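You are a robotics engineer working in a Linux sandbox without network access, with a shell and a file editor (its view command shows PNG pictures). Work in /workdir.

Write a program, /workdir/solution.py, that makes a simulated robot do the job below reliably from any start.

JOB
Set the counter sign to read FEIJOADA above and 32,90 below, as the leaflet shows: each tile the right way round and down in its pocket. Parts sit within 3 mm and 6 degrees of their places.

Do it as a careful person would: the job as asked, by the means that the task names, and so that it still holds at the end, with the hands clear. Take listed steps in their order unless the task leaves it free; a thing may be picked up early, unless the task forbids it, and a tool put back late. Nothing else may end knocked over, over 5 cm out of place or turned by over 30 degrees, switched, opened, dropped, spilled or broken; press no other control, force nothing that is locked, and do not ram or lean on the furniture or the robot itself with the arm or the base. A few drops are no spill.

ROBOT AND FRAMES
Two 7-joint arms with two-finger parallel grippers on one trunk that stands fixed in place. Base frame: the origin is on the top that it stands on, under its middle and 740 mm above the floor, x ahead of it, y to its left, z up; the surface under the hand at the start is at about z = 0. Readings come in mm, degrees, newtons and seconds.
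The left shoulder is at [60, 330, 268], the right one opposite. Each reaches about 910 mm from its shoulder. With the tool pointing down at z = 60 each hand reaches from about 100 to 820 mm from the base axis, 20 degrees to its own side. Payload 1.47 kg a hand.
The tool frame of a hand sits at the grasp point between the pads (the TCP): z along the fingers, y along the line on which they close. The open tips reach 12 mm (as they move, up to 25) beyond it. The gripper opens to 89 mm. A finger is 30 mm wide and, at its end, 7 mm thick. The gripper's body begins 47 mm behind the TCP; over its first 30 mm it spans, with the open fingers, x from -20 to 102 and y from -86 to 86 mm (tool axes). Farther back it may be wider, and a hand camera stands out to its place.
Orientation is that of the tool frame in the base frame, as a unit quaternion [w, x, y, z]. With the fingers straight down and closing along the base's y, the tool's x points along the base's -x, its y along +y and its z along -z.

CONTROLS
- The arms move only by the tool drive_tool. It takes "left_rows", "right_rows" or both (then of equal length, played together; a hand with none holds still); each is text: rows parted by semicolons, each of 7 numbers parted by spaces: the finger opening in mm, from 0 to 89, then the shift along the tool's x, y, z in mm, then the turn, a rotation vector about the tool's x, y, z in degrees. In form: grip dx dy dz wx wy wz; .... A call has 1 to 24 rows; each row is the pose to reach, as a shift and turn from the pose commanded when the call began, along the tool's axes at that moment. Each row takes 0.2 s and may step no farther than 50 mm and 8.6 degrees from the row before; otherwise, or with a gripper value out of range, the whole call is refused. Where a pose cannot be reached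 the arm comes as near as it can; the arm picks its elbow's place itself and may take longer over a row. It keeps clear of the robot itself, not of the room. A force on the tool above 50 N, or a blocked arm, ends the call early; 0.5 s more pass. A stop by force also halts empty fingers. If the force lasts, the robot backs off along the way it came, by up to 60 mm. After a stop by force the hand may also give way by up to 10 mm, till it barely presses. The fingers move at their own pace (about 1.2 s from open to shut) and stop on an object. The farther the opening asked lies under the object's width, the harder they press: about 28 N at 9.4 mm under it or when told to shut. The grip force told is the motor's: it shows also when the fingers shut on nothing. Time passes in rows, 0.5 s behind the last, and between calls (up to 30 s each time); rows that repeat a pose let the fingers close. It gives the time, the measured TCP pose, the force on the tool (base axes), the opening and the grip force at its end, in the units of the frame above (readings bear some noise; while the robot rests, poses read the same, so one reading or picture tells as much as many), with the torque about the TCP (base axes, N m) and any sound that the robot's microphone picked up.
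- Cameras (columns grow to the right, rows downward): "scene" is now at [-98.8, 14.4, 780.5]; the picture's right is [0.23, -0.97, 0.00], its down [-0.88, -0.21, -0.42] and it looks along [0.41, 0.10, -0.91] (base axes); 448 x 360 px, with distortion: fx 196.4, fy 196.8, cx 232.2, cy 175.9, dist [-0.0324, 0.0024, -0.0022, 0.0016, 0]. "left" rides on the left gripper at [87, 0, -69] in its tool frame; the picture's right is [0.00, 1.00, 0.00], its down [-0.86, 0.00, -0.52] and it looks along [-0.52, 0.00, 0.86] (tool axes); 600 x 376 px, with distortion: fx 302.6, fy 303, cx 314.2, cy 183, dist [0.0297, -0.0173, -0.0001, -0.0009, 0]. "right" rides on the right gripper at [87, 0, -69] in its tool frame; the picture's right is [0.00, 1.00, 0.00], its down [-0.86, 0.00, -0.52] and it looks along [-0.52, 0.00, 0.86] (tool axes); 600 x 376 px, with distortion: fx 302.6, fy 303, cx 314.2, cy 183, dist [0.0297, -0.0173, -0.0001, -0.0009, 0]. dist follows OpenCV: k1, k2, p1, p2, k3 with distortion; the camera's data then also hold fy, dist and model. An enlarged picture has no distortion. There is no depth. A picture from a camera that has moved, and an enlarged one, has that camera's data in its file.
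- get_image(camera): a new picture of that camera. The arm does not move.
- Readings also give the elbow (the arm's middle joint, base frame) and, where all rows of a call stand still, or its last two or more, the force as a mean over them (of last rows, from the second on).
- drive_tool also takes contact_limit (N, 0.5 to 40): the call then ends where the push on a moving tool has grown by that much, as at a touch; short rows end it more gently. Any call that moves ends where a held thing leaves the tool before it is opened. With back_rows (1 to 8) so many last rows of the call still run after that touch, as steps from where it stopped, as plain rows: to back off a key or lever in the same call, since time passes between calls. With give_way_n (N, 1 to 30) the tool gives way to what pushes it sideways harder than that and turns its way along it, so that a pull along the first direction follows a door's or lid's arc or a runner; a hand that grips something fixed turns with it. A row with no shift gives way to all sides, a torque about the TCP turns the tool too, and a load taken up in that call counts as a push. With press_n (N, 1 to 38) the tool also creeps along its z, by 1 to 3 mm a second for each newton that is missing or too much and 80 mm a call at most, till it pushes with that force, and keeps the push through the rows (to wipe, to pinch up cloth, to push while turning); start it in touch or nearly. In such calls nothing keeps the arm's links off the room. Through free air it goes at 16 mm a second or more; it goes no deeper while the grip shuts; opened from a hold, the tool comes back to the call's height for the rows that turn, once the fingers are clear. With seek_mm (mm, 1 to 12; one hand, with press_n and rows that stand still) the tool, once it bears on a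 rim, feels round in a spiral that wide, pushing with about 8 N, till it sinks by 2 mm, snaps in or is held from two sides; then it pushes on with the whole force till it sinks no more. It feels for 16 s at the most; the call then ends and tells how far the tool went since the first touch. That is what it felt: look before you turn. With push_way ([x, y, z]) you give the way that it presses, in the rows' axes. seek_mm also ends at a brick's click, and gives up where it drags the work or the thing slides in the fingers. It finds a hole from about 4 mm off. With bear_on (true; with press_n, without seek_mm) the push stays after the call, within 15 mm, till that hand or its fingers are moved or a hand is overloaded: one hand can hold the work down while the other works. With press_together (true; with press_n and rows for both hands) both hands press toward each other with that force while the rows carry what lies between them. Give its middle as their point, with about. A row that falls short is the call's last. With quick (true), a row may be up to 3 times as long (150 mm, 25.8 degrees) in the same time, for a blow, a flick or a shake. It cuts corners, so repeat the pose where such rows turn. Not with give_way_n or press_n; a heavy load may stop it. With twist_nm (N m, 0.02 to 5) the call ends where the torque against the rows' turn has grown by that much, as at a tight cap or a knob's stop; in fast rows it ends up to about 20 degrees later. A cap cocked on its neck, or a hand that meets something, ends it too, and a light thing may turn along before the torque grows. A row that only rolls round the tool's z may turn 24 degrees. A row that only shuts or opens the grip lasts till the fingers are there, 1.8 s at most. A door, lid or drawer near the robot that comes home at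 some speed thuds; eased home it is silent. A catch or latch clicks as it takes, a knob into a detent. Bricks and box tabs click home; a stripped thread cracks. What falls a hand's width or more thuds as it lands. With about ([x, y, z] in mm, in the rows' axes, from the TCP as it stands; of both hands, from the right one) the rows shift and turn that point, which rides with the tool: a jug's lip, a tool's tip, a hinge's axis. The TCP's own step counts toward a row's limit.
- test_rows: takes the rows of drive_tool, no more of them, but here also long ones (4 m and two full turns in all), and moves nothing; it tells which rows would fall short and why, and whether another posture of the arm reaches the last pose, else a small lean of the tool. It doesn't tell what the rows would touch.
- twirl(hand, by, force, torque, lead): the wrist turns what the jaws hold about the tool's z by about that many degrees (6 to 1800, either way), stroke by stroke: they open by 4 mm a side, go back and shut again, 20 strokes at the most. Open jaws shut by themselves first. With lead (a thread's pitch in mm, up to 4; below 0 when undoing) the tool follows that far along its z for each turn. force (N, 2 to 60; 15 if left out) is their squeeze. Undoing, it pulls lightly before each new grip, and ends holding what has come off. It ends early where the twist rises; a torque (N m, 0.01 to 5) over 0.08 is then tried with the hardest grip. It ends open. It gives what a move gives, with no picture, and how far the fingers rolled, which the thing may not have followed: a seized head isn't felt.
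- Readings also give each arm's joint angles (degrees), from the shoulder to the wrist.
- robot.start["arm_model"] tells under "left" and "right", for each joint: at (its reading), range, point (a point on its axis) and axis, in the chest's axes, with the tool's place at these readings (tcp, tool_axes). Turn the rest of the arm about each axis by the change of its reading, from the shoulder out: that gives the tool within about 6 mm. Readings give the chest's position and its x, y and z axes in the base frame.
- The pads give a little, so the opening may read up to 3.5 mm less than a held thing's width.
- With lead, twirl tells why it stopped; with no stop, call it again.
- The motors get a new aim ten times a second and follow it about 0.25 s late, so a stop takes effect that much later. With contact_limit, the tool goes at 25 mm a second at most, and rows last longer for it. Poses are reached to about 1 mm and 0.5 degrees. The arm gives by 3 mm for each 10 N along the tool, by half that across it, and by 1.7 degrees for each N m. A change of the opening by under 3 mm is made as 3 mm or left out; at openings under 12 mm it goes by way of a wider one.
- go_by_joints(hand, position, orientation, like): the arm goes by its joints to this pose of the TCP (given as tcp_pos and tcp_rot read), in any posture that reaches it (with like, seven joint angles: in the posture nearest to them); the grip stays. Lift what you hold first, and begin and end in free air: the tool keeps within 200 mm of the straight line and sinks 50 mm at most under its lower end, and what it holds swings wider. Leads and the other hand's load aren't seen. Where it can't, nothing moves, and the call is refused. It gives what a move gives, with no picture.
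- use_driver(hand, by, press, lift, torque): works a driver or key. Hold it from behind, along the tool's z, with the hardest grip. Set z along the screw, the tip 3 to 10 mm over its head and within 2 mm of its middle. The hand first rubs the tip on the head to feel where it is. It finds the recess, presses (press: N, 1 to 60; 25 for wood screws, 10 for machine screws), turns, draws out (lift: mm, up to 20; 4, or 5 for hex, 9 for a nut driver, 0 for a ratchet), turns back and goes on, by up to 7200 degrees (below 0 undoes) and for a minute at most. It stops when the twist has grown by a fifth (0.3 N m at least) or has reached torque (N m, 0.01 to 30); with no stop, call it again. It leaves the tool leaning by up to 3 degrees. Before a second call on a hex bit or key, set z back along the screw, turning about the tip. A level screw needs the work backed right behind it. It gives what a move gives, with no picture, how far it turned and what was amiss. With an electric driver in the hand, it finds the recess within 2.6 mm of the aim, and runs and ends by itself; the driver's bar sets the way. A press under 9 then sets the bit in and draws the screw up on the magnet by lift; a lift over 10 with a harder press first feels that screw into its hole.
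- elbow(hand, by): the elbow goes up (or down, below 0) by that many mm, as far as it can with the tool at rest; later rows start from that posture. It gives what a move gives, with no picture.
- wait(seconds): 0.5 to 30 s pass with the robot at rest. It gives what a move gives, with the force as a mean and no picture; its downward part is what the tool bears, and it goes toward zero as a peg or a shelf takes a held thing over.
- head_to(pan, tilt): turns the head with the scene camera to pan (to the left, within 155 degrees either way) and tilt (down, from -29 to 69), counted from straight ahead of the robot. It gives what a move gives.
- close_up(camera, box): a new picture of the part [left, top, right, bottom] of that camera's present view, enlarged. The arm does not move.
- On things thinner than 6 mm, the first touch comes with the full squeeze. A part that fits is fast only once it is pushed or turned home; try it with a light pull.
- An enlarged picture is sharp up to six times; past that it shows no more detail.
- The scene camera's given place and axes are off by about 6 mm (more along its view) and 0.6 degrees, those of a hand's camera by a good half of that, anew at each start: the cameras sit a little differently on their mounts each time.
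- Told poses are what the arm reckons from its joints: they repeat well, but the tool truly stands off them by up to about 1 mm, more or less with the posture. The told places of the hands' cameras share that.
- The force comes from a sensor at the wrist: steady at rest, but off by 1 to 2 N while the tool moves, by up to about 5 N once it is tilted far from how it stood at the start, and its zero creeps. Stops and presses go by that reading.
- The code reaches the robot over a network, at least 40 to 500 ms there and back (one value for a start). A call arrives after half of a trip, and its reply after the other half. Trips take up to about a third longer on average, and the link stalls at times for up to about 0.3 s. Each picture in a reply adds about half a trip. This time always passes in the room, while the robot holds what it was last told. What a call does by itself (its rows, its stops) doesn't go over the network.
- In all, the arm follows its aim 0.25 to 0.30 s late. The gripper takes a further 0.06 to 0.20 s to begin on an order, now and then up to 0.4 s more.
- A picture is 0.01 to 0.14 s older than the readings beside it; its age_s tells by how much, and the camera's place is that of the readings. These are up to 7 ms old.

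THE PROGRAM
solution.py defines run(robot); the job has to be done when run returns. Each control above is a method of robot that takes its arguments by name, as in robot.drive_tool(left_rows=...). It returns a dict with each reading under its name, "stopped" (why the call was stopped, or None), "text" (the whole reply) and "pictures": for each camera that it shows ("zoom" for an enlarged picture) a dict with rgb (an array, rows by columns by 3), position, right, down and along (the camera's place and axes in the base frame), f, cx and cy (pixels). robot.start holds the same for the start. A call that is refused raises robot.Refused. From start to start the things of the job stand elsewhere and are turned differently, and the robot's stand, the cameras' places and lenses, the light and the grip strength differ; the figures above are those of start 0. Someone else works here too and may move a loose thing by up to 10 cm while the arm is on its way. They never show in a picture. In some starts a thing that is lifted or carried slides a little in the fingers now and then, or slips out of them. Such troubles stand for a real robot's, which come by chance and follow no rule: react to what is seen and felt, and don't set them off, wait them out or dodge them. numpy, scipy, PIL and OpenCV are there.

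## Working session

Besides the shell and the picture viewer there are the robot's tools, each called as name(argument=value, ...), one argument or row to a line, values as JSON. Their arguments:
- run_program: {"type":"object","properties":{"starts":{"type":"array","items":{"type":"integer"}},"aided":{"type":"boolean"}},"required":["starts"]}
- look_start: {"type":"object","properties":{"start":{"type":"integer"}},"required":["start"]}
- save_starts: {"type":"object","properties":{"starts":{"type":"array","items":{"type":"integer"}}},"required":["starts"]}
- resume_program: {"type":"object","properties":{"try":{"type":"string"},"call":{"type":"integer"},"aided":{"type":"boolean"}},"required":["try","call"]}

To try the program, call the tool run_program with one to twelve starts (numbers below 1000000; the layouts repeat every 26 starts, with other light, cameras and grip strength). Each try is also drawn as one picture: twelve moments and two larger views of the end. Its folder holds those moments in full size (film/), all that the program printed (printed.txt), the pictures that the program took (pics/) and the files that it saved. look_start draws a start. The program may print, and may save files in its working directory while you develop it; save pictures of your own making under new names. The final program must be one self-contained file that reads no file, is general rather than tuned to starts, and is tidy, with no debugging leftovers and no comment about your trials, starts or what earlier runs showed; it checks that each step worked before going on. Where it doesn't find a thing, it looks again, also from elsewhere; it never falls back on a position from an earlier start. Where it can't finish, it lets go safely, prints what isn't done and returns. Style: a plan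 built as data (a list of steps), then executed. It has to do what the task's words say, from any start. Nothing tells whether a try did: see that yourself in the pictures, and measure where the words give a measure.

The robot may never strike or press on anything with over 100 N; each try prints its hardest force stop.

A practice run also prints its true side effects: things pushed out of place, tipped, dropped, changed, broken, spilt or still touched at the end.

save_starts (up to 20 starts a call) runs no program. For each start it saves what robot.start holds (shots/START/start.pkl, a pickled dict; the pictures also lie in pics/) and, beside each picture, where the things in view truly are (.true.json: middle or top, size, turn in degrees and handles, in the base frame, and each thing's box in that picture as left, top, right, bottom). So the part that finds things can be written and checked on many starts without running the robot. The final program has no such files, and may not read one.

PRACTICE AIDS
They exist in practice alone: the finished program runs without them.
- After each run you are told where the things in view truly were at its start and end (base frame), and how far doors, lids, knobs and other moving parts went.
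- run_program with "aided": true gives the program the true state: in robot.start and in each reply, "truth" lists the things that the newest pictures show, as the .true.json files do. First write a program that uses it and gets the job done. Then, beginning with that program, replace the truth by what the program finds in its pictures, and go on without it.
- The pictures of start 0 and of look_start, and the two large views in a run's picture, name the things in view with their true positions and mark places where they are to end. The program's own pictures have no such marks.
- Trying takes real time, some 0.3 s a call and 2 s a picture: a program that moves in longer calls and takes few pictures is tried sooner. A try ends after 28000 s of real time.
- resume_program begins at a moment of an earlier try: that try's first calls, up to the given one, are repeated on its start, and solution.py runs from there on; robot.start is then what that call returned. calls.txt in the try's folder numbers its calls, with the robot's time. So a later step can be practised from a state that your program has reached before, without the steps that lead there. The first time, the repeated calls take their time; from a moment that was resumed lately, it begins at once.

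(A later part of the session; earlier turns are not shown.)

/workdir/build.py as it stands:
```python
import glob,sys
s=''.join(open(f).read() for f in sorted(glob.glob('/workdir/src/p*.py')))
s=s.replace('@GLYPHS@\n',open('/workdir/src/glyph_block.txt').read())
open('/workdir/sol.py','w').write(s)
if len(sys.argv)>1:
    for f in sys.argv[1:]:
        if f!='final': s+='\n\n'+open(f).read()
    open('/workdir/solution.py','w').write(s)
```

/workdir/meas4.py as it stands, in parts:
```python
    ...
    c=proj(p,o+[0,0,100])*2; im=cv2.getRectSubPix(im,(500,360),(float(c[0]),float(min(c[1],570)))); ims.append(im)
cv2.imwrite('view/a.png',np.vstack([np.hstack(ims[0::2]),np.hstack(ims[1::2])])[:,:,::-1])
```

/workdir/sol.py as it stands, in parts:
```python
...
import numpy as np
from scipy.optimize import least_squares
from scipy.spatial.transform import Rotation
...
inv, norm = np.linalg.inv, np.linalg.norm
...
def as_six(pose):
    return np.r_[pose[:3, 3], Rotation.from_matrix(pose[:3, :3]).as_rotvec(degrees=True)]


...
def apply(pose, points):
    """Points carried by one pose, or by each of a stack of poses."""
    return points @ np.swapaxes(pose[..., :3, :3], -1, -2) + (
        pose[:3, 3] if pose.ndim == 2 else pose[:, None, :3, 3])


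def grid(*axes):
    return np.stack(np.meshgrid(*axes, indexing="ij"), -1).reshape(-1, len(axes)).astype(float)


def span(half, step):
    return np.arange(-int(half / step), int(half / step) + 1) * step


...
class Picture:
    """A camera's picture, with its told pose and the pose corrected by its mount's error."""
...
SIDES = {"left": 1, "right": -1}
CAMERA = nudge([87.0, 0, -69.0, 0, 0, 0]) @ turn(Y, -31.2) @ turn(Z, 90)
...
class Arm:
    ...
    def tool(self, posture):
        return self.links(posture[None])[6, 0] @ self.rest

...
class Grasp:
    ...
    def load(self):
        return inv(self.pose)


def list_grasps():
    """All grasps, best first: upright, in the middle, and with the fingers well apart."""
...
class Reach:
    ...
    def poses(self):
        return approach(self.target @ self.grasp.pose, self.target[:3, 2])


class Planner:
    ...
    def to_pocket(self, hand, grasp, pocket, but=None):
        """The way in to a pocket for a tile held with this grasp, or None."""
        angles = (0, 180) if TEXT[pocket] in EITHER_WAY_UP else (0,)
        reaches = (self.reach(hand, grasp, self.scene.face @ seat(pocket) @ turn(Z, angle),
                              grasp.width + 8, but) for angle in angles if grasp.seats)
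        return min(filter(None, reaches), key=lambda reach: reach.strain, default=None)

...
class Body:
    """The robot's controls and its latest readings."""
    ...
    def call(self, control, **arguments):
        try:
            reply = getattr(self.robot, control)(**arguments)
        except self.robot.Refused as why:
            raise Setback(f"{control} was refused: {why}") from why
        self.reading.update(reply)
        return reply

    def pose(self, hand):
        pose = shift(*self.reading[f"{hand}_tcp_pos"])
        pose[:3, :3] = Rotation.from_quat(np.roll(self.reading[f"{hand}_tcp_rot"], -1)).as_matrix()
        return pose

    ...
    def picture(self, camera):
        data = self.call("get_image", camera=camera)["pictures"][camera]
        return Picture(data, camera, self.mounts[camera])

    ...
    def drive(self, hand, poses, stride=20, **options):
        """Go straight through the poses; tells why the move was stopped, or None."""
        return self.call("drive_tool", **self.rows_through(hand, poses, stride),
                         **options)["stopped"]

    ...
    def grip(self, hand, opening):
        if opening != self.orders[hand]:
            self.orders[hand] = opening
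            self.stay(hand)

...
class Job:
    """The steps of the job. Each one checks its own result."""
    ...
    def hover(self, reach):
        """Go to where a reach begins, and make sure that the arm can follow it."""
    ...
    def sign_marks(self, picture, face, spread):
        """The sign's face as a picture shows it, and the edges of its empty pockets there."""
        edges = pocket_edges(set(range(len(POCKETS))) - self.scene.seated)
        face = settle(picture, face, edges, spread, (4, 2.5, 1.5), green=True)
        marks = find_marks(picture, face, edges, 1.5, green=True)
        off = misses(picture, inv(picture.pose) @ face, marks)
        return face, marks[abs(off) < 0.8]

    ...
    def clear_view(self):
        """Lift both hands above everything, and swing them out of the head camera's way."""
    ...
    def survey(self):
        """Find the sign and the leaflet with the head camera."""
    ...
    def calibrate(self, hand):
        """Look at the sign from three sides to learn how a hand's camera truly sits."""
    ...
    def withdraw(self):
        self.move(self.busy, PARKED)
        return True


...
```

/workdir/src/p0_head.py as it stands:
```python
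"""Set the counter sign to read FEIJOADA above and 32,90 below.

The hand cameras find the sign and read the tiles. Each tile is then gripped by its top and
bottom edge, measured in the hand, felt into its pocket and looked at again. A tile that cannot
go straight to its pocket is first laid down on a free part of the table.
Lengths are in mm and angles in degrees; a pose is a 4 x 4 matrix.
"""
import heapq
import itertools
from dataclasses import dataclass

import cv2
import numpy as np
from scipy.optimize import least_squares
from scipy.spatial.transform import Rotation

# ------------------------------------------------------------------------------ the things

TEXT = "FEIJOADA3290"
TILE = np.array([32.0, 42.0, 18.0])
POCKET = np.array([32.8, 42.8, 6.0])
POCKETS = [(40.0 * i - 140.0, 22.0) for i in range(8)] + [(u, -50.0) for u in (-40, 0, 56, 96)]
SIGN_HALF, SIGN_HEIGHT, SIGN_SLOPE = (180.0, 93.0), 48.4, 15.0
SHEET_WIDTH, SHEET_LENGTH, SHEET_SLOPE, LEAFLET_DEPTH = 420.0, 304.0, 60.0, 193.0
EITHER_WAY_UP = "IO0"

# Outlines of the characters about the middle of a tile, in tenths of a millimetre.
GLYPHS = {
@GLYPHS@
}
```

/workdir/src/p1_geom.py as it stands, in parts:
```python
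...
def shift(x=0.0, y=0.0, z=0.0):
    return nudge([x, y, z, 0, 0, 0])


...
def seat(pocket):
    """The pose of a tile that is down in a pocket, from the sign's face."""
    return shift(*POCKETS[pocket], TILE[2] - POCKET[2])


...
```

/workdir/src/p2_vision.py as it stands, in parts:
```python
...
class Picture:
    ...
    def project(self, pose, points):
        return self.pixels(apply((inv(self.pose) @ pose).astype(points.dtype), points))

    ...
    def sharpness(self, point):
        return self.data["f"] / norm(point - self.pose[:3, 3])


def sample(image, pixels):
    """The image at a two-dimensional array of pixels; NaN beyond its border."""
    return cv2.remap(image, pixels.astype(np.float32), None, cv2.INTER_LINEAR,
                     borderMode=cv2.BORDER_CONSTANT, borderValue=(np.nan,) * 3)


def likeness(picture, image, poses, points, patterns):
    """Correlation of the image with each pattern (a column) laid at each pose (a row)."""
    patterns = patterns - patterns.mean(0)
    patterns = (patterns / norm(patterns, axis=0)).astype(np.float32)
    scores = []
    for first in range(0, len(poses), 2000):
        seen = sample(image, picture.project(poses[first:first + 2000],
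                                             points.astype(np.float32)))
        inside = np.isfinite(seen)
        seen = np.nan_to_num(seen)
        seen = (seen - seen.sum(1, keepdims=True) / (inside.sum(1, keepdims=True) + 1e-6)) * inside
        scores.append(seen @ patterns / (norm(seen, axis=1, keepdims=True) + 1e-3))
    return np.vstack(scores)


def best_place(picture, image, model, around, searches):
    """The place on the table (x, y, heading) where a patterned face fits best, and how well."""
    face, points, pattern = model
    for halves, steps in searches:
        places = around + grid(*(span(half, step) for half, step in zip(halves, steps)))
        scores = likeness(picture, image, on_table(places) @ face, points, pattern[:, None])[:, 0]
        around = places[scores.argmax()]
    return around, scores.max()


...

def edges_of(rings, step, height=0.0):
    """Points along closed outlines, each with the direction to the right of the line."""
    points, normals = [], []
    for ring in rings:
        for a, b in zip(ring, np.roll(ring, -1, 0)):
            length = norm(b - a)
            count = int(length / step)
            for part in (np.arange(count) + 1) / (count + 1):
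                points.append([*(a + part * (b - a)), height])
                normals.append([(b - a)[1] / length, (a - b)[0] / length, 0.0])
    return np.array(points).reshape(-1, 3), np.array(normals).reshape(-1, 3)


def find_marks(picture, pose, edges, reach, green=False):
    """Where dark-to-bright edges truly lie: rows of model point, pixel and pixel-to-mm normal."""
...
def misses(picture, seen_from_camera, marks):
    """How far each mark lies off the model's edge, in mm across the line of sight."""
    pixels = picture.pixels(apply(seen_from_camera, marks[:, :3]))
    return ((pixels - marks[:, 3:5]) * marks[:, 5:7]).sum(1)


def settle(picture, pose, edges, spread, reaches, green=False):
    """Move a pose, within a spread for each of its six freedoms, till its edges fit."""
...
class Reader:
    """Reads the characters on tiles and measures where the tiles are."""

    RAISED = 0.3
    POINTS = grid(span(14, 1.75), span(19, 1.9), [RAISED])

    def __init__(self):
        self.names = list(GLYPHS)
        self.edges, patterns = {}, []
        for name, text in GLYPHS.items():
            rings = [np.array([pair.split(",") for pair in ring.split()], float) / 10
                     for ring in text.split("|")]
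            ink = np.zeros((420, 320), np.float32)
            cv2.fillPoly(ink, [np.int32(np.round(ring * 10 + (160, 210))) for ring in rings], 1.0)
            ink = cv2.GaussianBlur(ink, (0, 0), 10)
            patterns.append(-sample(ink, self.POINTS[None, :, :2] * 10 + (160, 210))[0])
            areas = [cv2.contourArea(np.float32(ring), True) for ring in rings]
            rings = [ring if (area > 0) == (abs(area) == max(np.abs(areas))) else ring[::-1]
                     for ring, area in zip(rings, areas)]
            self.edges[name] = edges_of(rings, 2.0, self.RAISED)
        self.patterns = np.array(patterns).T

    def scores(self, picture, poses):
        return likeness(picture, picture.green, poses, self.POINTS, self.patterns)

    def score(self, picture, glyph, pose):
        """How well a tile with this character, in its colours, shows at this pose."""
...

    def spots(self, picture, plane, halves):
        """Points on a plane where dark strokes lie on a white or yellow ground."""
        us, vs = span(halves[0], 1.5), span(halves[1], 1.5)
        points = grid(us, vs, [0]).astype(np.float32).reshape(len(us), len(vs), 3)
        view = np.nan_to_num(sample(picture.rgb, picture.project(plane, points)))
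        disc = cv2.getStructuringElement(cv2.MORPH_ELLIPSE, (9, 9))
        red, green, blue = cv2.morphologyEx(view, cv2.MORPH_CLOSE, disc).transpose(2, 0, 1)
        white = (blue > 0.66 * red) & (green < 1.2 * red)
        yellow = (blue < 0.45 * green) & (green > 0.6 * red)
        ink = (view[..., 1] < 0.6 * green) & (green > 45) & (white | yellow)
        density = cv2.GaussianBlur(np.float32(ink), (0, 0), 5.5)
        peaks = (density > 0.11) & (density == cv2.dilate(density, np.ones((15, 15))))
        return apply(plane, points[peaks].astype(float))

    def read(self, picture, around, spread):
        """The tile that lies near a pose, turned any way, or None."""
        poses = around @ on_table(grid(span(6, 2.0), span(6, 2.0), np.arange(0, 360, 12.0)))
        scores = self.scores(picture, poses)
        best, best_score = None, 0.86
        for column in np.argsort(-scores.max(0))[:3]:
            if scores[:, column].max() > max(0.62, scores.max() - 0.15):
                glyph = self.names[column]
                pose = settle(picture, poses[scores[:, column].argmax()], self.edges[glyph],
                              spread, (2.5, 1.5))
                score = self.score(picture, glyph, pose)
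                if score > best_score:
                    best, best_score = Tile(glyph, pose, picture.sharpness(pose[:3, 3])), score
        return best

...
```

```bash
cd /workdir; python3 - <<'EOF'
from sol import *
import pickle,glob
np.set_printoptions(precision=2,suppress=True,linewidth=160)
for f in sorted(glob.glob('shots/*/start.pkl'))[:8]+['shots/16/start.pkl']:
    st=pickle.load(open(f,'rb'))
    class R: start=st
    b=Body(R)
    print(f,[as_six(inv(CAMERA)@inv(b.pose(h))@Picture(st['pictures'][h],h,np.zeros(6)).told) for h in SIDES],st['pictures']['left']['f'],st['left_tcp_pos'],st['right_tcp_pos'])
EOF
```

```text
shots/0/start.pkl [array([ 1.  ,  1.32, -0.25,  0.05,  0.06, -0.01]), array([-0.27,  0.97, -1.14,  0.09,  0.06, -0.09])] 302.6 [378.4, 100.6, 299.4] [373.2, -274.5, 361.4]
shots/1/start.pkl [array([ 0.67,  0.84, -0.42,  0.05, -0.06,  0.02]), array([-0.07,  0.74, -0.84,  0.06, -0.02,  0.01])] 302.6 [359.9, 291.5, 317.0] [385.8, -67.8, 346.8]
shots/10/start.pkl [array([ 0.1 ,  1.47,  0.07,  0.14,  0.02, -0.01]), array([-0.25, -0.41, -1.06,  0.16,  0.08, -0.01])] 302.6 [377.7, 103.3, 308.9] [403.3, -226.5, 320.7]
shots/11/start.pkl [array([ 0.24,  1.51, -0.1 ,  0.16, -0.1 , -0.08]), array([-0.07,  0.93, -0.96,  0.07, -0.08, -0.07])] 302.6 [344.9, 186.5, 363.2] [360.5, -153.9, 359.1]
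shots/12/start.pkl [array([ 0.1 ,  1.49, -0.15,  0.14,  0.02,  0.07]), array([-0.07,  0.87, -0.96,  0.19,  0.03,  0.03])] 302.6 [376.4, 108.8, 366.9] [373.4, -273.2, 367.1]
shots/13/start.pkl [array([-0.47,  0.02, -0.81,  0.16,  0.03, -0.03]), array([ 0.1 ,  0.83, -0.79,  0.17,  0.  ,  0.  ])] 302.6 [317.5, 40.7, 367.1] [357.6, -293.4, 341.1]
shots/14/start.pkl [array([ 0.59,  0.47, -0.5 ,  0.2 ,  0.03, -0.09]), array([-0.  , -0.04, -0.82,  0.22,  0.08, -0.06])] 302.6 [373.9, 271.6, 296.1] [383.6, -79.1, 289.1]
shots/15/start.pkl [array([-0.3 ,  1.2 ,  0.14,  0.04, -0.01,  0.01]), array([ 0.04,  1.  , -0.42,  0.15, -0.07,  0.02])] 302.6 [461.7, 33.8, 237.2] [378.8, -265.5, 326.9]
shots/16/start.pkl [array([ 0.4 , -0.18, -1.05,  0.09, -0.  ,  0.01]), array([-0.1 ,  1.2 , -1.02,  0.12, -0.03, -0.01])] 302.6 [501.0, 36.4, 288.4] [436.8, -311.4, 259.5]
```

```bash
cd /workdir; python3 - <<'EOF'
from sol import *
import pickle,glob
np.set_printoptions(precision=2,suppress=True,linewidth=160)
for r in ('007_start0','005_start0'):
  S=pickle.load(open(f'runs/{r}/shots.pkl','rb'))
  for p in S[:22]:
    if p['cam']=='scene' or p['box']: continue
    T=np.eye(4); T[:3,3],T[:3,:3]=p['tcp'][p['cam']]
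    told=Picture(p,p['cam'],np.zeros(6)).told
    print(p['tag'],p['cam'],T[:3,3],as_six(inv(T)@told@inv(CAMERA)),'world',(told@inv(CAMERA))[:3,3]-T[:3,3])
EOF
```

```text
side right [ 249.7 -265.6  436.5] [-0.77  0.09 -0.93 -0.12  0.07  0.05] world [-0.09 -0.4   1.14]
back right [ 229.1 -135.9  437.1] [-1.17  0.22 -0.68 -0.07 -0.08  0.03] world [-0.21 -0.06  1.36]
backR left [230.1 135.9 437.1] [-0.19  0.46 -1.41 -0.1   0.05 -0.11] world [0.81 0.88 0.89]
hover left [268.1 356.7  99.9] [ 0.45  0.64 -0.53 -0.08  0.03 -0.01] world [0.49 0.61 0.53]
held left [268.2 356.8 160.4] [ 0.65  0.82 -1.01  0.07 -0.   -0.16] world [0.61 0.85 1.01]
over left [254.2 119.9 141.7] [ 0.27  1.28 -0.26 -0.03  0.12 -0.08] world [1.17 0.27 0.58]
near left [267.4 120.7  92.7] [ 0.45  0.75 -0.54 -0.06  0.14 -0.03] world [0.59 0.45 0.72]
in left [271.1 120.6  78.4] [ 0.68  0.58 -0.65 -0.06  0.08 -0.05] world [0.4  0.67 0.78]
after left [254.3 119.7 141.4] [ 1.16  0.8  -0.21  0.15  0.23 -0.04] world [0.72 1.15 0.41]
sign 0 13 300 left [224.5 100.5 243.1] [-0.96  1.03 -0.97 -0.02  0.2  -0.02] world [1.15 1.04 0.72]
sign 0 13 220 left [250.5  99.6 167.1] [-0.39  0.92 -0.98  0.11 -0.18 -0.11] world [0.6  0.92 0.86]
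sign 90 20 280 left [250.1 103.8 224.7] [-0.61 -0.51 -1.34  0.02  0.01  0.11] world [0.51 1.03 1.05]
sign -90 20 280 left [250.2  95.9 225.5] [ 0.89  0.19  0.26  0.08  0.08 -0.04] world [0.19 0.93 0.06]
sign 45 0 300 left [201.8  51.8 232.3] [-1.39  0.14 -1.09  0.05  0.13 -0.05] world [0.88 1.08 1.1 ]
```

```bash
cd /workdir; cat > dev1.py <<'EOF'
def run(robot):
    import pickle
    np.set_printoptions(precision=2,suppress=True,linewidth=200)
    job=Job(robot); b=job.body; sc=job.scene
    job.clear_view(); job.survey(); job.calibrate('left'); out=[]
    r=robot.get_image(camera='left'); print(list(r.keys()))
    for k,gi in ((3,0),(6,1),(9,0),(1,1)):
        g=[g for g in job.planner.grasps if g.seats and g.cost==0][gi]
        rc=job.planner.to_pocket('left',g,k)
        if not rc: continue
        job.hover(rc); b.grip('left',42); tool=rc.poses[-1]; up=sc.face[:3,2]
        for h in (75,50,30,12,30,75):
            if h!=75 or len(out)%6: b.drive('left',[shift(*(h*up))@tool])
            t0=b.pose('left'); b.call('wait',seconds=0.5); t1=b.pose('left'); p=b.picture('left'); b.call('wait',seconds=0.5); t2=b.pose('left')
            f,m=job.sign_marks(p,sc.face,(3,3,3,.1,.1,.3))
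            viaT=t1@CAMERA@inv(p.told)@f
            s=lambda F:(F@seat(k))[:3,3]-(sc.face@seat(k))[:3,3]
            print(k,h,'settle',(t1-t0)[:3,3],(t2-t1)[:3,3],'aim',t1[:3,3]-(shift(*(h*up))@tool)[:3,3],'seat by cam',s(f),'by tcp',s(viaT),len(m))
            out.append((k,h,t1,p.data))
    pickle.dump((out,b.mounts,sc.face),open('out.pkl','wb'))
    job.withdraw()
EOF
python3 build.py dev1.py
```

```text
(no output)
```

run_program(
  starts=[16],
)

```text
start 16: the program ran to its end; ended at 102 s after 94 calls; force stops 0; side effects: none; picture: runs/013_start16/film.png
truly, at the start (base frame, mm): letter f tile middle [408.0, -266.0, 9.0], turned -8.0 degrees; letter e tile middle [295.0, -188.0, 9.0], turned 58.0 degrees; letter i tile middle [418.0, 368.0, 9.0], turned 106.0 degrees; letter j tile middle [321.0, 309.0, 9.0], turned 97.0 degrees; letter o tile middle [441.0, -99.0, 9.0], turned -34.0 degrees; letter a tile middle [261.0, 352.0, 9.0], turned -180.0 degrees; letter d tile middle [458.0, -333.0, 9.0], turned -115.0 degrees; letter a tile middle [279.0, -425.0, 9.0], turned 137.0 degrees; figure three tile middle [157.0, 223.0, 9.0], turned 118.0 degrees; figure two tile middle [257.0, -314.0, 9.0], turned 79.0 degrees; figure nine tile middle [163.0, -224.0, 9.0], turned -106.0 degrees; figure zero tile middle [391.0, 500.0, 9.0], turned -92.0 degrees; sign leaflet middle [597.0, 38.0, 133.0], turned -95.0 degrees; counter sign middle [306.0, 50.0, 36.0], turned -90.0 degrees; letter r tile middle [420.0, 300.0, 9.0], turned -93.0 degrees
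truly, at the end (base frame, mm): letter f tile middle [408.0, -266.0, 9.0], turned -8.0 degrees; letter e tile middle [295.0, -188.0, 9.0], turned 58.0 degrees; letter i tile middle [418.0, 368.0, 9.0], turned 106.0 degrees; letter j tile middle [321.0, 309.0, 9.0], turned 97.0 degrees; letter o tile middle [441.0, -99.0, 9.0], turned -34.0 degrees; letter a tile middle [261.0, 352.0, 9.0], turned -180.0 degrees; letter d tile middle [458.0, -333.0, 9.0], turned -115.0 degrees; letter a tile middle [279.0, -425.0, 9.0], turned 137.0 degrees; figure three tile middle [157.0, 223.0, 9.0], turned 118.0 degrees; figure two tile middle [257.0, -314.0, 9.0], turned 79.0 degrees; figure nine tile middle [163.0, -224.0, 9.0], turned -106.0 degrees; figure zero tile middle [391.0, 500.0, 9.0], turned -92.0 degrees
calibrated left [304.65  49.96 -89.96] [ 0.33  3.67  1.32 -0.25 -0.23 -0.04] [234, 240, 232]
['stopped', 'text', 'taken', 'pictures']
3 75 settle [0. 0. 0.] [0. 0. 0.] aim [ 0.3   0.15 -0.11] seat by cam [ 0.52 -0.02 -0.07] by tcp [ 1.96 -0.13 -0.97] 152
3 50 settle [-0.1 -0.1 -0.3] [0. 0. 0.] aim [-0.57  0.24  0.23] seat by cam [ 0.69 -0.02 -0.04] by tcp [ 1.63 -0.32 -0.81] 142
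3 30 settle [-0.2  0.1  0.1] [0. 0. 0.] aim [ 0.25 -0.06 -0.05] seat by cam [ 0.79 -0.01  0.04] by tcp [ 1.91 -0.15 -0.75] 132
3 12 settle [-0.3  0.4 -0.3] [0.1 0.  0. ] aim [-0.21 -0.17 -0.36] seat by cam [ 0.45 -0.12 -0.02] by tcp [ 1.76 -0.39 -0.81] 112
3 30 settle [ 0.3 -0.1 -0.1] [0.  0.  0.1] aim [-0.45  0.14  0.05] seat by cam [ 0.63 -0.   -0.06] by tcp [ 1.81 -0.35 -0.79] 132
3 75 settle [ 0.3  0.  -0.4] [0.  0.  0.1] aim [ 0.3  -0.65 -0.11] seat by cam [ 0.62  0.07 -0.17] by tcp [ 1.86 -0.33 -0.76] 153
9 75 settle [ 0.1 -0.2  0. ] [0.1 0.  0.1] aim [ 0.23  0.2  -0.28] seat by cam [ 0.7  -0.01 -0.21] by tcp [ 1.94 -0.23 -0.91] 138
9 50 settle [-0.1 -0.1  0.2] [0. 0. 0.] aim [-0.64 -0.1   0.17] seat by cam [ 0.93  0.12 -0.03] by tcp [ 1.61 -0.27 -0.95] 131
9 30 settle [-0.1 -0.1  0.3] [ 0.   0.  -0.1] aim [0.08 0.19 0.49] seat by cam [ 0.38  0.1  -0.11] by tcp [ 1.72 -0.22 -0.64] 129
9 12 settle [0.2 0.3 0. ] [0. 0. 0.] aim [ 0.22  0.09 -0.33] seat by cam [0.57 0.19 0.09] by tcp [ 1.75 -0.25 -0.83] 116
9 30 settle [ 0.1  0.1 -0.3] [0. 0. 0.] aim [0.48 0.09 0.09] seat by cam [ 0.56  0.07 -0.15] by tcp [ 2.07 -0.23 -0.91] 129
9 75 settle [0.1 0.2 0. ] [0. 0. 0.] aim [-0.57 -0.2   0.02] seat by cam [ 0.76  0.11 -0.02] by tcp [ 1.78 -0.31 -0.72] 137
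1 75 settle [ 0.1 -0.2  0.1] [0. 0. 0.] aim [ 0.06 -0.15 -0.21] seat by cam [ 0.46  0.08 -0.04] by tcp [ 1.66  0.23 -0.98] 176
1 50 settle [0. 0. 0.] [0. 0. 0.] aim [0.29 0.24 0.33] seat by cam [0.53 0.1  0.04] by tcp [ 1.79  0.23 -0.74] 150
1 30 settle [-0.1 -0.1  0.1] [0. 0. 0.] aim [-0.69 -0.16 -0.35] seat by cam [0.68 0.11 0.17] by tcp [ 1.74  0.25 -0.96] 123
1 12 settle [ 0.2  1.3 -0.5] [ 0.   0.  -0.1] aim [-0.15  0.43 -0.06] seat by cam [ 0.82  0.04 -0.22] by tcp [ 1.88  0.31 -0.95] 99
1 30 settle [ 0.1 -0.1 -0.3] [0. 0. 0.] aim [ 0.01 -0.46  0.05] seat by cam [ 0.52  0.07 -0.04] by tcp [ 1.7   0.33 -0.77] 124
1 75 settle [-0.1  0.1 -0.2] [0.  0.  0.1] aim [ 0.06  0.05 -0.01] seat by cam [0.62 0.18 0.08] by tcp [ 1.74  0.14 -0.78] 174
```

```bash
cd /workdir; python3 - <<'EOF'
s=open('src/p2_vision.py').read()
a=s.index("def likeness("); b=s.index("def best_place(")
s=s[:a]+'''def likeness(picture, image, poses, points, patterns, prepare=None):
    """Correlation of the image with each pattern (a column) laid at each pose (a row)."""
    patterns = patterns - patterns.mean(0)
    patterns = (patterns / norm(patterns, axis=0)).astype(np.float32)
    scores = []
    for first in range(0, len(poses), 2000):
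        seen = sample(image, picture.project(poses[first:first + 2000],
                                             points.astype(np.float32)))
        inside, seen = np.isfinite(seen), np.nan_to_num(seen)
        seen = (prepare(seen) if prepare else seen) * inside
        seen = (seen - seen.sum(1, keepdims=True) / (inside.sum(1, keepdims=True) + 1e-6)) * inside
        scores.append(seen @ patterns / (norm(seen, axis=1, keepdims=True) + 1e-3))
    return np.vstack(scores)


'''+s[b:]
s=s.replace('''def edges_of(rings, step, height=0.0):''','''def edges_of(rings, step):''').replace("points.append([*(a + part * (b - a)), height])","points.append([*(a + part * (b - a)), 0.0])")
s=s.replace('''    RAISED = 0.3
    POINTS = grid(span(14, 1.75), span(19, 1.9), [RAISED])
''','''    RAISED = 0.9        # how far the characters stand out
    POINTS = grid(span(14, 1.75), span(19, 1.9), [RAISED / 2])
''')
s=s.replace("self.edges[name] = edges_of(rings, 2.0, self.RAISED)","self.edges[name] = edges_of(rings, 2.0)")
s=s.replace('''    def scores(self, picture, poses):
        return likeness(picture, picture.green, poses, self.POINTS, self.patterns)
''','''    @staticmethod
    def without_shadows(faces):
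        """The brightness of each point of some faces, against the ground around it."""
        faces = faces.reshape(-1, 17, 21)
        return (faces / (grey_closing(faces, (1, 6, 6)) + 5)).reshape(len(faces), -1)

    def scores(self, picture, poses):
        return likeness(picture, picture.green, poses, self.POINTS, self.patterns,
                        self.without_shadows)

    def fit(self, picture, glyph, pose, spread, reaches=(2.5, 1.5, 1.0)):
        """A tile's pose, from the outline that its raised character has for the camera."""
        points, normals = self.edges[glyph]
        eye = apply(inv(pose), picture.pose[:3, 3])
        far = ((eye - points) * normals).sum(1) < 0
        return settle(picture, pose, (points + np.outer(far, self.RAISED * Z), normals), spread,
                      reaches)
''')
s=s.replace('''                pose = settle(picture, poses[scores[:, column].argmax()], self.edges[glyph],
                              spread, (2.5, 1.5))
''','''                pose = self.fit(picture, glyph, poses[scores[:, column].argmax()], spread)
''')
open('src/p2_vision.py','w').write(s)
s=open('src/p0_head.py').read()
s=s.replace("from scipy.optimize","from scipy.ndimage import grey_closing\nfrom scipy.optimize")
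open('src/p0_head.py','w').write(s)
EOF
python3 build.py
cat > t_held.py <<'EOF'
from sol import *
import json,glob,sys
from PIL import Image
np.set_printoptions(precision=2,suppress=True,linewidth=160)
M={'left':np.array([0.67,3.84,1.4,-0.26,-0.24,-0.04]),'right':np.array([3.83,3.83,.75,.09,.31,.02])}
rd=Reader(); G=[g for g in list_grasps() if g.seats and g.cost==0]
pics=[]
for f in sorted(glob.glob('runs/011_start16/pics/*t.png'),key=lambda f:int(f.split('/')[-1].split('_')[0]))[8:]:
    d=json.load(open(f[:-3]+'json')); d['rgb']=np.array(Image.open(f).convert('RGB')); h=f.split('_')[-1][:-4]
    p=Picture(d,h,M[h]); tool=p.told@inv(CAMERA)
    sc=rd.scores(p,np.array([tool@g.load for g in G])); i,j=np.unravel_index(sc.argmax(),sc.shape)
    if sc.max()>.55: pics.append((f,p,tool@G[i].load,rd.names[j],i))
print(len(pics))
for R in (0.6,0.9,1.2):
    Reader.RAISED=R; res={}
    for f,p,pose,g,i in pics:
        q=rd.fit(p,g,pose,(3,1,3,.3,10,.3)); s=as_six(inv(pose)@q)*[1-2*i,1,1,1,1-2*i,1]
        res.setdefault(g,[]).append(np.r_[s[[0,2,4]],rd.score(p,g,q)])
    print(R)
    for g,r in res.items(): r=np.array(r); print(' ',g,len(r),'x z pitch score',np.median(r,0),r.std(0),r[:,3].min().round(2))
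EOF
python3 t_held.py
```

```text
70
0.6
  F 3 x z pitch score [ 0.73 -1.27  1.45  0.82] [4.18 4.1  4.54 0.04] 0.8
  E 6 x z pitch score [ 0.6  -1.72  0.84  0.87] [1.3  1.   2.13 0.42] 0.0
  I 9 x z pitch score [-0. -0. -0.  0.] [0.14 0.76 2.75 0.4 ] 0.0
  J 9 x z pitch score [ 0.02 -1.34  1.79  0.85] [0.37 0.42 0.32 0.02] 0.82
  A 23 x z pitch score [ 0.04 -1.21  2.07  0.85] [0.41 0.35 0.13 0.06] 0.69
  D 1 x z pitch score [ 0.15 -1.33  0.52  0.86] [0. 0. 0. 0.] 0.86
  3 8 x z pitch score [-0.71 -2.3   1.54  0.93] [0.27 0.43 0.16 0.08] 0.68
  2 4 x z pitch score [-0.71 -2.08  1.3   0.88] [0.09 0.58 0.17 0.08] 0.76
  9 7 x z pitch score [-0.52 -1.95  1.61  0.88] [1.59 1.04 6.69 0.05] 0.76
0.9
  F 3 x z pitch score [ 0.59 -1.5   0.63  0.85] [4.23 4.11 4.33 0.04] 0.8
  E 6 x z pitch score [ 0.46 -1.96  0.34  0.88] [1.52 0.98 1.67 0.42] 0.0
  I 9 x z pitch score [-0. -0. -0.  0.] [0.13 0.89 1.28 0.42] 0.0
  J 9 x z pitch score [-0.04 -1.64  0.86  0.91] [0.37 0.42 0.31 0.01] 0.89
  A 23 x z pitch score [-0.2  -1.63  1.25  0.87] [0.4  0.34 0.13 0.04] 0.77
  D 1 x z pitch score [-0.01 -1.63  0.06  0.87] [0. 0. 0. 0.] 0.87
  3 8 x z pitch score [-0.81 -2.52  0.76  0.93] [0.27 0.44 0.16 0.08] 0.7
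  2 4 x z pitch score [-0.83 -2.35  0.48  0.88] [0.09 0.58 0.16 0.07] 0.78
  9 7 x z pitch score [-0.58 -2.25  0.96  0.89] [1.61 1.05 6.73 0.04] 0.8
1.2
  F 3 x z pitch score [ 0.43 -1.75 -0.22  0.86] [4.28 4.14 4.21 0.04] 0.79
  E 6 x z pitch score [ 0.32 -2.21 -0.5   0.89] [1.23 1.03 1.99 0.43] 0.0
  I 9 x z pitch score [-0. -0. -0.  0.] [0.14 1.02 0.45 0.43] 0.0
  J 9 x z pitch score [-0.16 -1.97  0.07  0.91] [0.37 0.42 0.33 0.01] 0.89
  A 23 x z pitch score [-0.56 -2.14  0.71  0.88] [0.41 0.33 0.13 0.04] 0.79
  D 1 x z pitch score [-0.18 -1.95 -0.25  0.87] [0. 0. 0. 0.] 0.87
  3 8 x z pitch score [-0.93 -2.79  0.11  0.93] [0.27 0.44 0.16 0.07] 0.71
  2 4 x z pitch score [-0.96 -2.65 -0.37  0.88] [0.09 0.58 0.15 0.06] 0.79
  9 7 x z pitch score [-0.68 -2.59  0.3   0.9 ] [1.61 1.04 6.76 0.04] 0.82
```

```bash
cd /workdir; python3 - <<'EOF'
s=open('src/p2_vision.py').read()
s=s.replace('''    RAISED = 0.9        # how far the characters stand out
    POINTS = grid(span(14, 1.75), span(19, 1.9), [RAISED / 2])
''','''    RAISED = 1.1        # how far the characters stand out of the face
    POINTS = grid(span(14, 1.75), span(19, 1.9), [-RAISED / 2])
''')
a=s.index("    def fit(self"); b=s.index("    def spots(")
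s=s[:a]+'''    def outline(self, picture, glyph, pose):
        """The edges of a raised character as the camera sees it: the near ones at their foot."""
        points, normals = self.edges[glyph]
        near = ((apply(inv(pose), picture.pose[:3, 3]) - points) * normals).sum(1) > 0
        return points - np.outer(near, self.RAISED * Z), normals

    def fit(self, picture, glyph, pose, spread):
        return settle(picture, pose, self.outline(picture, glyph, pose), spread, (2.5, 1.5, 1.0))

    def score(self, picture, glyph, pose):
        """How well a tile with this character, in its colours, shows at this pose: up to 1."""
        column = self.names.index(glyph)
        colours = sample(picture.rgb, picture.project(pose, self.POINTS[None]))[0]
        if not np.isfinite(colours).all():
            return 0.0
        pattern = self.patterns[:, column]
        ground, ink = (np.median(colours[part], 0) for part in (pattern > -0.1, pattern < -0.8))
        yellow = ground[2] < 0.52 * ground[1]
        if yellow != glyph.isdigit() or ink[1] > 0.8 * ground[1]:
            return 0.0
        edges = self.outline(picture, glyph, pose)
        off = misses(picture, inv(picture.pose) @ pose, find_marks(picture, pose, edges, 1.5))
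        met = (abs(off) < 0.3 + 0.3 / picture.sharpness(pose[:3, 3])).sum() / len(edges[0])
        self.parts=(self.scores(picture, pose[None])[0, column],met)
        return (self.scores(picture, pose[None])[0, column] + met) / 2

'''+s[b:]
s=s.replace("best, best_score = None, 0.86","best, best_score = None, 0.8").replace("max(0.62, scores.max() - 0.15)","max(0.55, scores.max() - 0.15)")
open('src/p2_vision.py','w').write(s)
EOF
python3 build.py; python3 - <<'EOF'
src=open('/workdir/t_held.py').read(); exec(src[:src.index('for R in')])
low=[]
for f,p,pose,g,i in pics:
    q=rd.fit(p,g,pose,(3,1,3,.3,10,.3)); s=rd.score(p,g,q)
    if s>0: low.append((s,rd.parts,f,g,p,q))
low.sort(key=lambda t:t[0]); print([(t[3],round(t[1][0],2),round(t[1][1],2)) for t in low])
ims=[]
for s,_,f,g,p,q in low[:8]:
    im=cv2.resize(np.ascontiguousarray(p.rgb[180:295,235:395,::-1]).astype(np.uint8),None,fx=2,fy=2,interpolation=cv2.INTER_CUBIC)
    for u in (p.project(q,rd.outline(p,g,q)[0])-[235,180]+.5)*2-.5: cv2.circle(im,tuple(np.round(u).astype(int)),1,(0,255,0),-1)
    ims.append(im)
cv2.imwrite('view/a.png',np.vstack([np.hstack(ims[:4]),np.hstack(ims[4:])]))
EOF
python3 t_vis.py 0 1 2 3 4 5 6 7 8 9 10 11 | cut -c1-250
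```

```text
122
[('0', np.float64(0.76), np.float64(0.8)), ('0', np.float64(0.77), np.float64(0.82)), ('0', np.float64(0.76), np.float64(0.84)), ('3', np.float64(0.7), np.float64(0.91)), ('0', np.float64(0.77), np.float64(0.84)), ('2', np.float64(0.71), np.float64(0.91)), ('3', np.float64(0.69), np.float64(0.94)), ('3', np.float64(0.69), np.float64(0.94)), ('3', np.float64(0.69), np.float64(0.94)), ('3', np.float64(0.7), np.float64(0.94)), ('2', np.float64(0.78), np.float64(0.86)), ('2', np.float64(0.71), np.float64(0.95)), ('3', np.float64(0.7), np.float64(0.97)), ('9', np.float64(0.8), np.float64(0.87)), ('9', np.float64(0.81), np.float64(0.87)), ('9', np.float64(0.79), np.float64(0.89)), ('9', np.float64(0.82), np.float64(0.87)), ('9', np.float64(0.82), np.float64(0.92)), ('9', np.float64(0.83), np.float64(0.92)), ('2', np.float64(0.86), np.float64(0.91)), ('A', np.float64(0.78), np.float64(1.0)), ('A', np.float64(0.79), np.float64(1.0)), ('A', np.float64(0.8), np.float64(1.0)), ('A', np.float64(0.8), np.float64(1.0)), ('A', np.float64(0.8), np.float64(1.0)), ('A', np.float64(0.8), np.float64(1.0)), ('F', np.float64(0.84), np.float64(0.97)), ('F', np.float64(0.85), np.float64(0.97)), ('2', np.float64(0.83), np.float64(1.0)), ('F', np.float64(0.85), np.float64(0.98)), ('F', np.float64(0.85), np.float64(0.98)), ('A', np.float64(0.84), np.float64(1.0)), ('A', np.float64(0.84), np.float64(1.0)), ('E', np.float64(0.84), np.float64(1.0)), ('E', np.float64(0.84), np.float64(1.0)), ('A', np.float64(0.84), np.float64(1.0)), ('A', np.float64(0.84), np.float64(1.0)), ('E', np.float64(0.85), np.float64(1.0)), ('A', np.float64(0.85), np.float64(1.0)), ('A', np.float64(0.85), np.float64(1.0)), ('E', np.float64(0.85), np.float64(1.0)), ('F', np.float64(0.86), np.float64(1.0)), ('I',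 np.float64(0.86), np.float64(1.0)), ('A', np.float64(0.88), np.float64(0.98)), ('A', np.float64(0.86), np.float64(1.0)), ('E', np.float64(0.86), np.float64(1.0)), ('E', np.float64(0.86), np.float64(1.0)), ('A', np.float64(0.86), np.float64(1.0)), ('9', np.float64(0.89), np.float64(0.97)), ('F', np.float64(0.86), np.float64(1.0)), ('9', np.float64(0.89), np.float64(0.97)), ('9', np.float64(0.89), np.float64(0.97)), ('I', np.float64(0.87), np.float64(1.0)), ('D', np.float64(0.87), np.float64(1.0)), ('I', np.float64(0.87), np.float64(1.0)), ('I', np.float64(0.87), np.float64(1.0)), ('A', np.float64(0.87), np.float64(1.0)), ('A', np.float64(0.87), np.float64(1.0)), ('9', np.float64(0.9), np.float64(0.97)), ('0', np.float64(0.88), np.float64(1.0)), ('I', np.float64(0.88), np.float64(1.0)), ('A', np.float64(0.88), np.float64(1.0)), ('A', np.float64(0.88), np.float64(1.0)), ('9', np.float64(0.91), np.float64(0.97)), ('9', np.float64(0.91), np.float64(0.97)), ('9', np.float64(0.91), np.float64(0.97)), ('F', np.float64(0.88), np.float64(1.0)), ('I', np.float64(0.89), np.float64(1.0)), ('0', np.float64(0.89), np.float64(1.0)), ('J', np.float64(0.89), np.float64(1.0)), ('A', np.float64(0.89), np.float64(1.0)), ('F', np.float64(0.89), np.float64(1.0)), ('0', np.float64(0.89), np.float64(1.0)), ('A', np.float64(0.9), np.float64(1.0)), ('0', np.float64(0.9), np.float64(1.0)), ('J', np.float64(0.9), np.float64(1.0)), ('F', np.float64(0.9), np.float64(1.0)), ('9', np.float64(0.95), np.float64(0.95)), ('A', np.float64(0.9), np.float64(1.0)), ('0', np.float64(0.9), np.float64(1.0)), ('J', np.float64(0.9), np.float64(1.0)), ('F', np.float64(0.9), np.float64(1.0)), ('J', np.float64(0.9), np.float64(1.0)), ('J', np.float64(0.9), np.float64(1.0)), ('F', np.float64(0.9), np.float64(1.0)), ('E',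 np.float64(0.9), np.float64(1.0)), ('I', np.float64(0.9), np.float64(1.0)), ('J', np.float64(0.9), np.float64(1.0)), ('J', np.float64(0.91), np.float64(1.0)), ('I', np.float64(0.91), np.float64(1.0)), ('E', np.float64(0.91), np.float64(1.0)), ('E', np.float64(0.91), np.float64(1.0)), ('E', np.float64(0.91), np.float64(1.0)), ('A', np.float64(0.91), np.float64(1.0)), ('I', np.float64(0.91), np.float64(1.0)), ('E', np.float64(0.92), np.float64(1.0)), ('J', np.float64(0.92), np.float64(1.0)), ('I', np.float64(0.92), np.float64(1.0)), ('I', np.float64(0.92), np.float64(1.0)), ('J', np.float64(0.92), np.float64(1.0)), ('J', np.float64(0.92), np.float64(1.0)), ('A', np.float64(0.92), np.float64(1.0)), ('J', np.float64(0.92), np.float64(1.0)), ('J', np.float64(0.92), np.float64(1.0)), ('J', np.float64(0.92), np.float64(1.0)), ('J', np.float64(0.92), np.float64(1.0)), ('A', np.float64(0.92), np.float64(1.0)), ('A', np.float64(0.92), np.float64(1.0)), ('A', np.float64(0.93), np.float64(1.0)), ('A', np.float64(0.93), np.float64(1.0)), ('3', np.float64(0.93), np.float64(1.0)), ('3', np.float64(0.93), np.float64(1.0)), ('3', np.float64(0.93), np.float64(1.0)), ('3', np.float64(0.93), np.float64(1.0)), ('3', np.float64(0.93), np.float64(1.0)), ('3', np.float64(0.93), np.float64(1.0)), ('3', np.float64(0.94), np.float64(1.0)), ('2', np.float64(0.94), np.float64(1.0)), ('2', np.float64(0.95), np.float64(1.0)), ('I', np.float64(0.96), np.float64(1.0))]
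0 sign [-4.  -3.  -0.5] 0.93 leaf [ 2. -3. -0.] 0.88 miss [] bad [] 10mm 4.6deg 0.81 t 0.5 3.8
1 sign [-6.   1.   0.5] 0.83 leaf [2. 0. 0.] 0.86 miss [] bad [] 8mm 5.9deg 0.82 t 0.5 5.2
2 sign [ 2.  13.  -0.5] 0.94 leaf [ 4. -4. -0.] 0.8 miss [] bad [] 17mm 1.8deg 0.88 t 0.5 4.3
3 sign [-9.  -7.  -0.5] 0.93 leaf [ 2.  0. -0.] 0.86 miss [('D', 528.0, -252.0), ('P', 250.0, 560.0)] bad [('front', 'I', 'J', [267.0, 179.0], 17, np.float64(0.82))] 12mm 3.9deg 0.81 t 0.5 3.5
4 sign [ 2.   2.  -0.5] 0.95 leaf [ 5. -2. -2.] 0.85 miss [('I', 564.0, 317.0)] bad [('front', 'I', '3', [250.0, 124.0], -24, np.float64(0.82)), ('outer', 'O', 'D', [351.0, -470.0], -2, np.float64(0.85))] 7mm 5.7deg 0.80 t 0.5 3.7
5 sign [ 1.   5.  -0.5] 0.76 leaf [4. 4. 0.] 0.8 miss [] bad [] 12mm 1.5deg 0.96 t 0.5 4.6
6 sign [-2.  6.  0.] 0.94 leaf [ 2.  4. -1.] 0.87 miss [] bad [('front', 'I', 'J', [266.0, 99.0], -49, np.float64(0.85)), ('outer', 'O', 'O', [268.0, -226.0], -7, np.float64(0.93))] 11mm 5.6deg 0.80 t 0.5 4.1
7 sign [-5.  -1.   0.5] 0.92 leaf [ 2.  6. -0.] 0.88 miss [] bad [('outer', 'I', '9', [263.0, 163.0], -35, np.float64(0.81))] 8mm 3.2deg 0.82 t 0.5 4.5
8 sign [-4.   1.   0.5] 0.93 leaf [ 2.  6. -0.] 0.89 miss [] bad [('outer', 'O', 'O', [300.0, -245.0], -8, np.float64(0.81))] 9mm 4.9deg 0.81 t 0.5 3.4
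9 sign [-8.   6.   0.5] 0.92 leaf [ 2. -1.  0.] 0.87 miss [] bad [] 17mm 4.9deg 0.89 t 0.5 4.3
10 sign [4.  5.  0.5] 0.95 leaf [ 7.  3. -2.] 0.85 miss [('2', 315.0, -136.0)] bad [('front', 'I', 'O', [324.0, 99.0], -66, np.float64(0.83)), ('front', 'I', 'O', [324.0, 143.0], -65, np.float64(0.83))] 6mm 4.2deg 0.88 t 0.5 3.9
11 sign [ 1.   5.  -0.5] 0.94 leaf [ 3.  2. -2.] 0.86 miss [('2', 352.0, -123.0)] bad [('front', 'I', 'E', [317.0, 138.0], -73, np.float64(0.86))] 11mm 3.1deg 0.89 t 0.5 4.0
```

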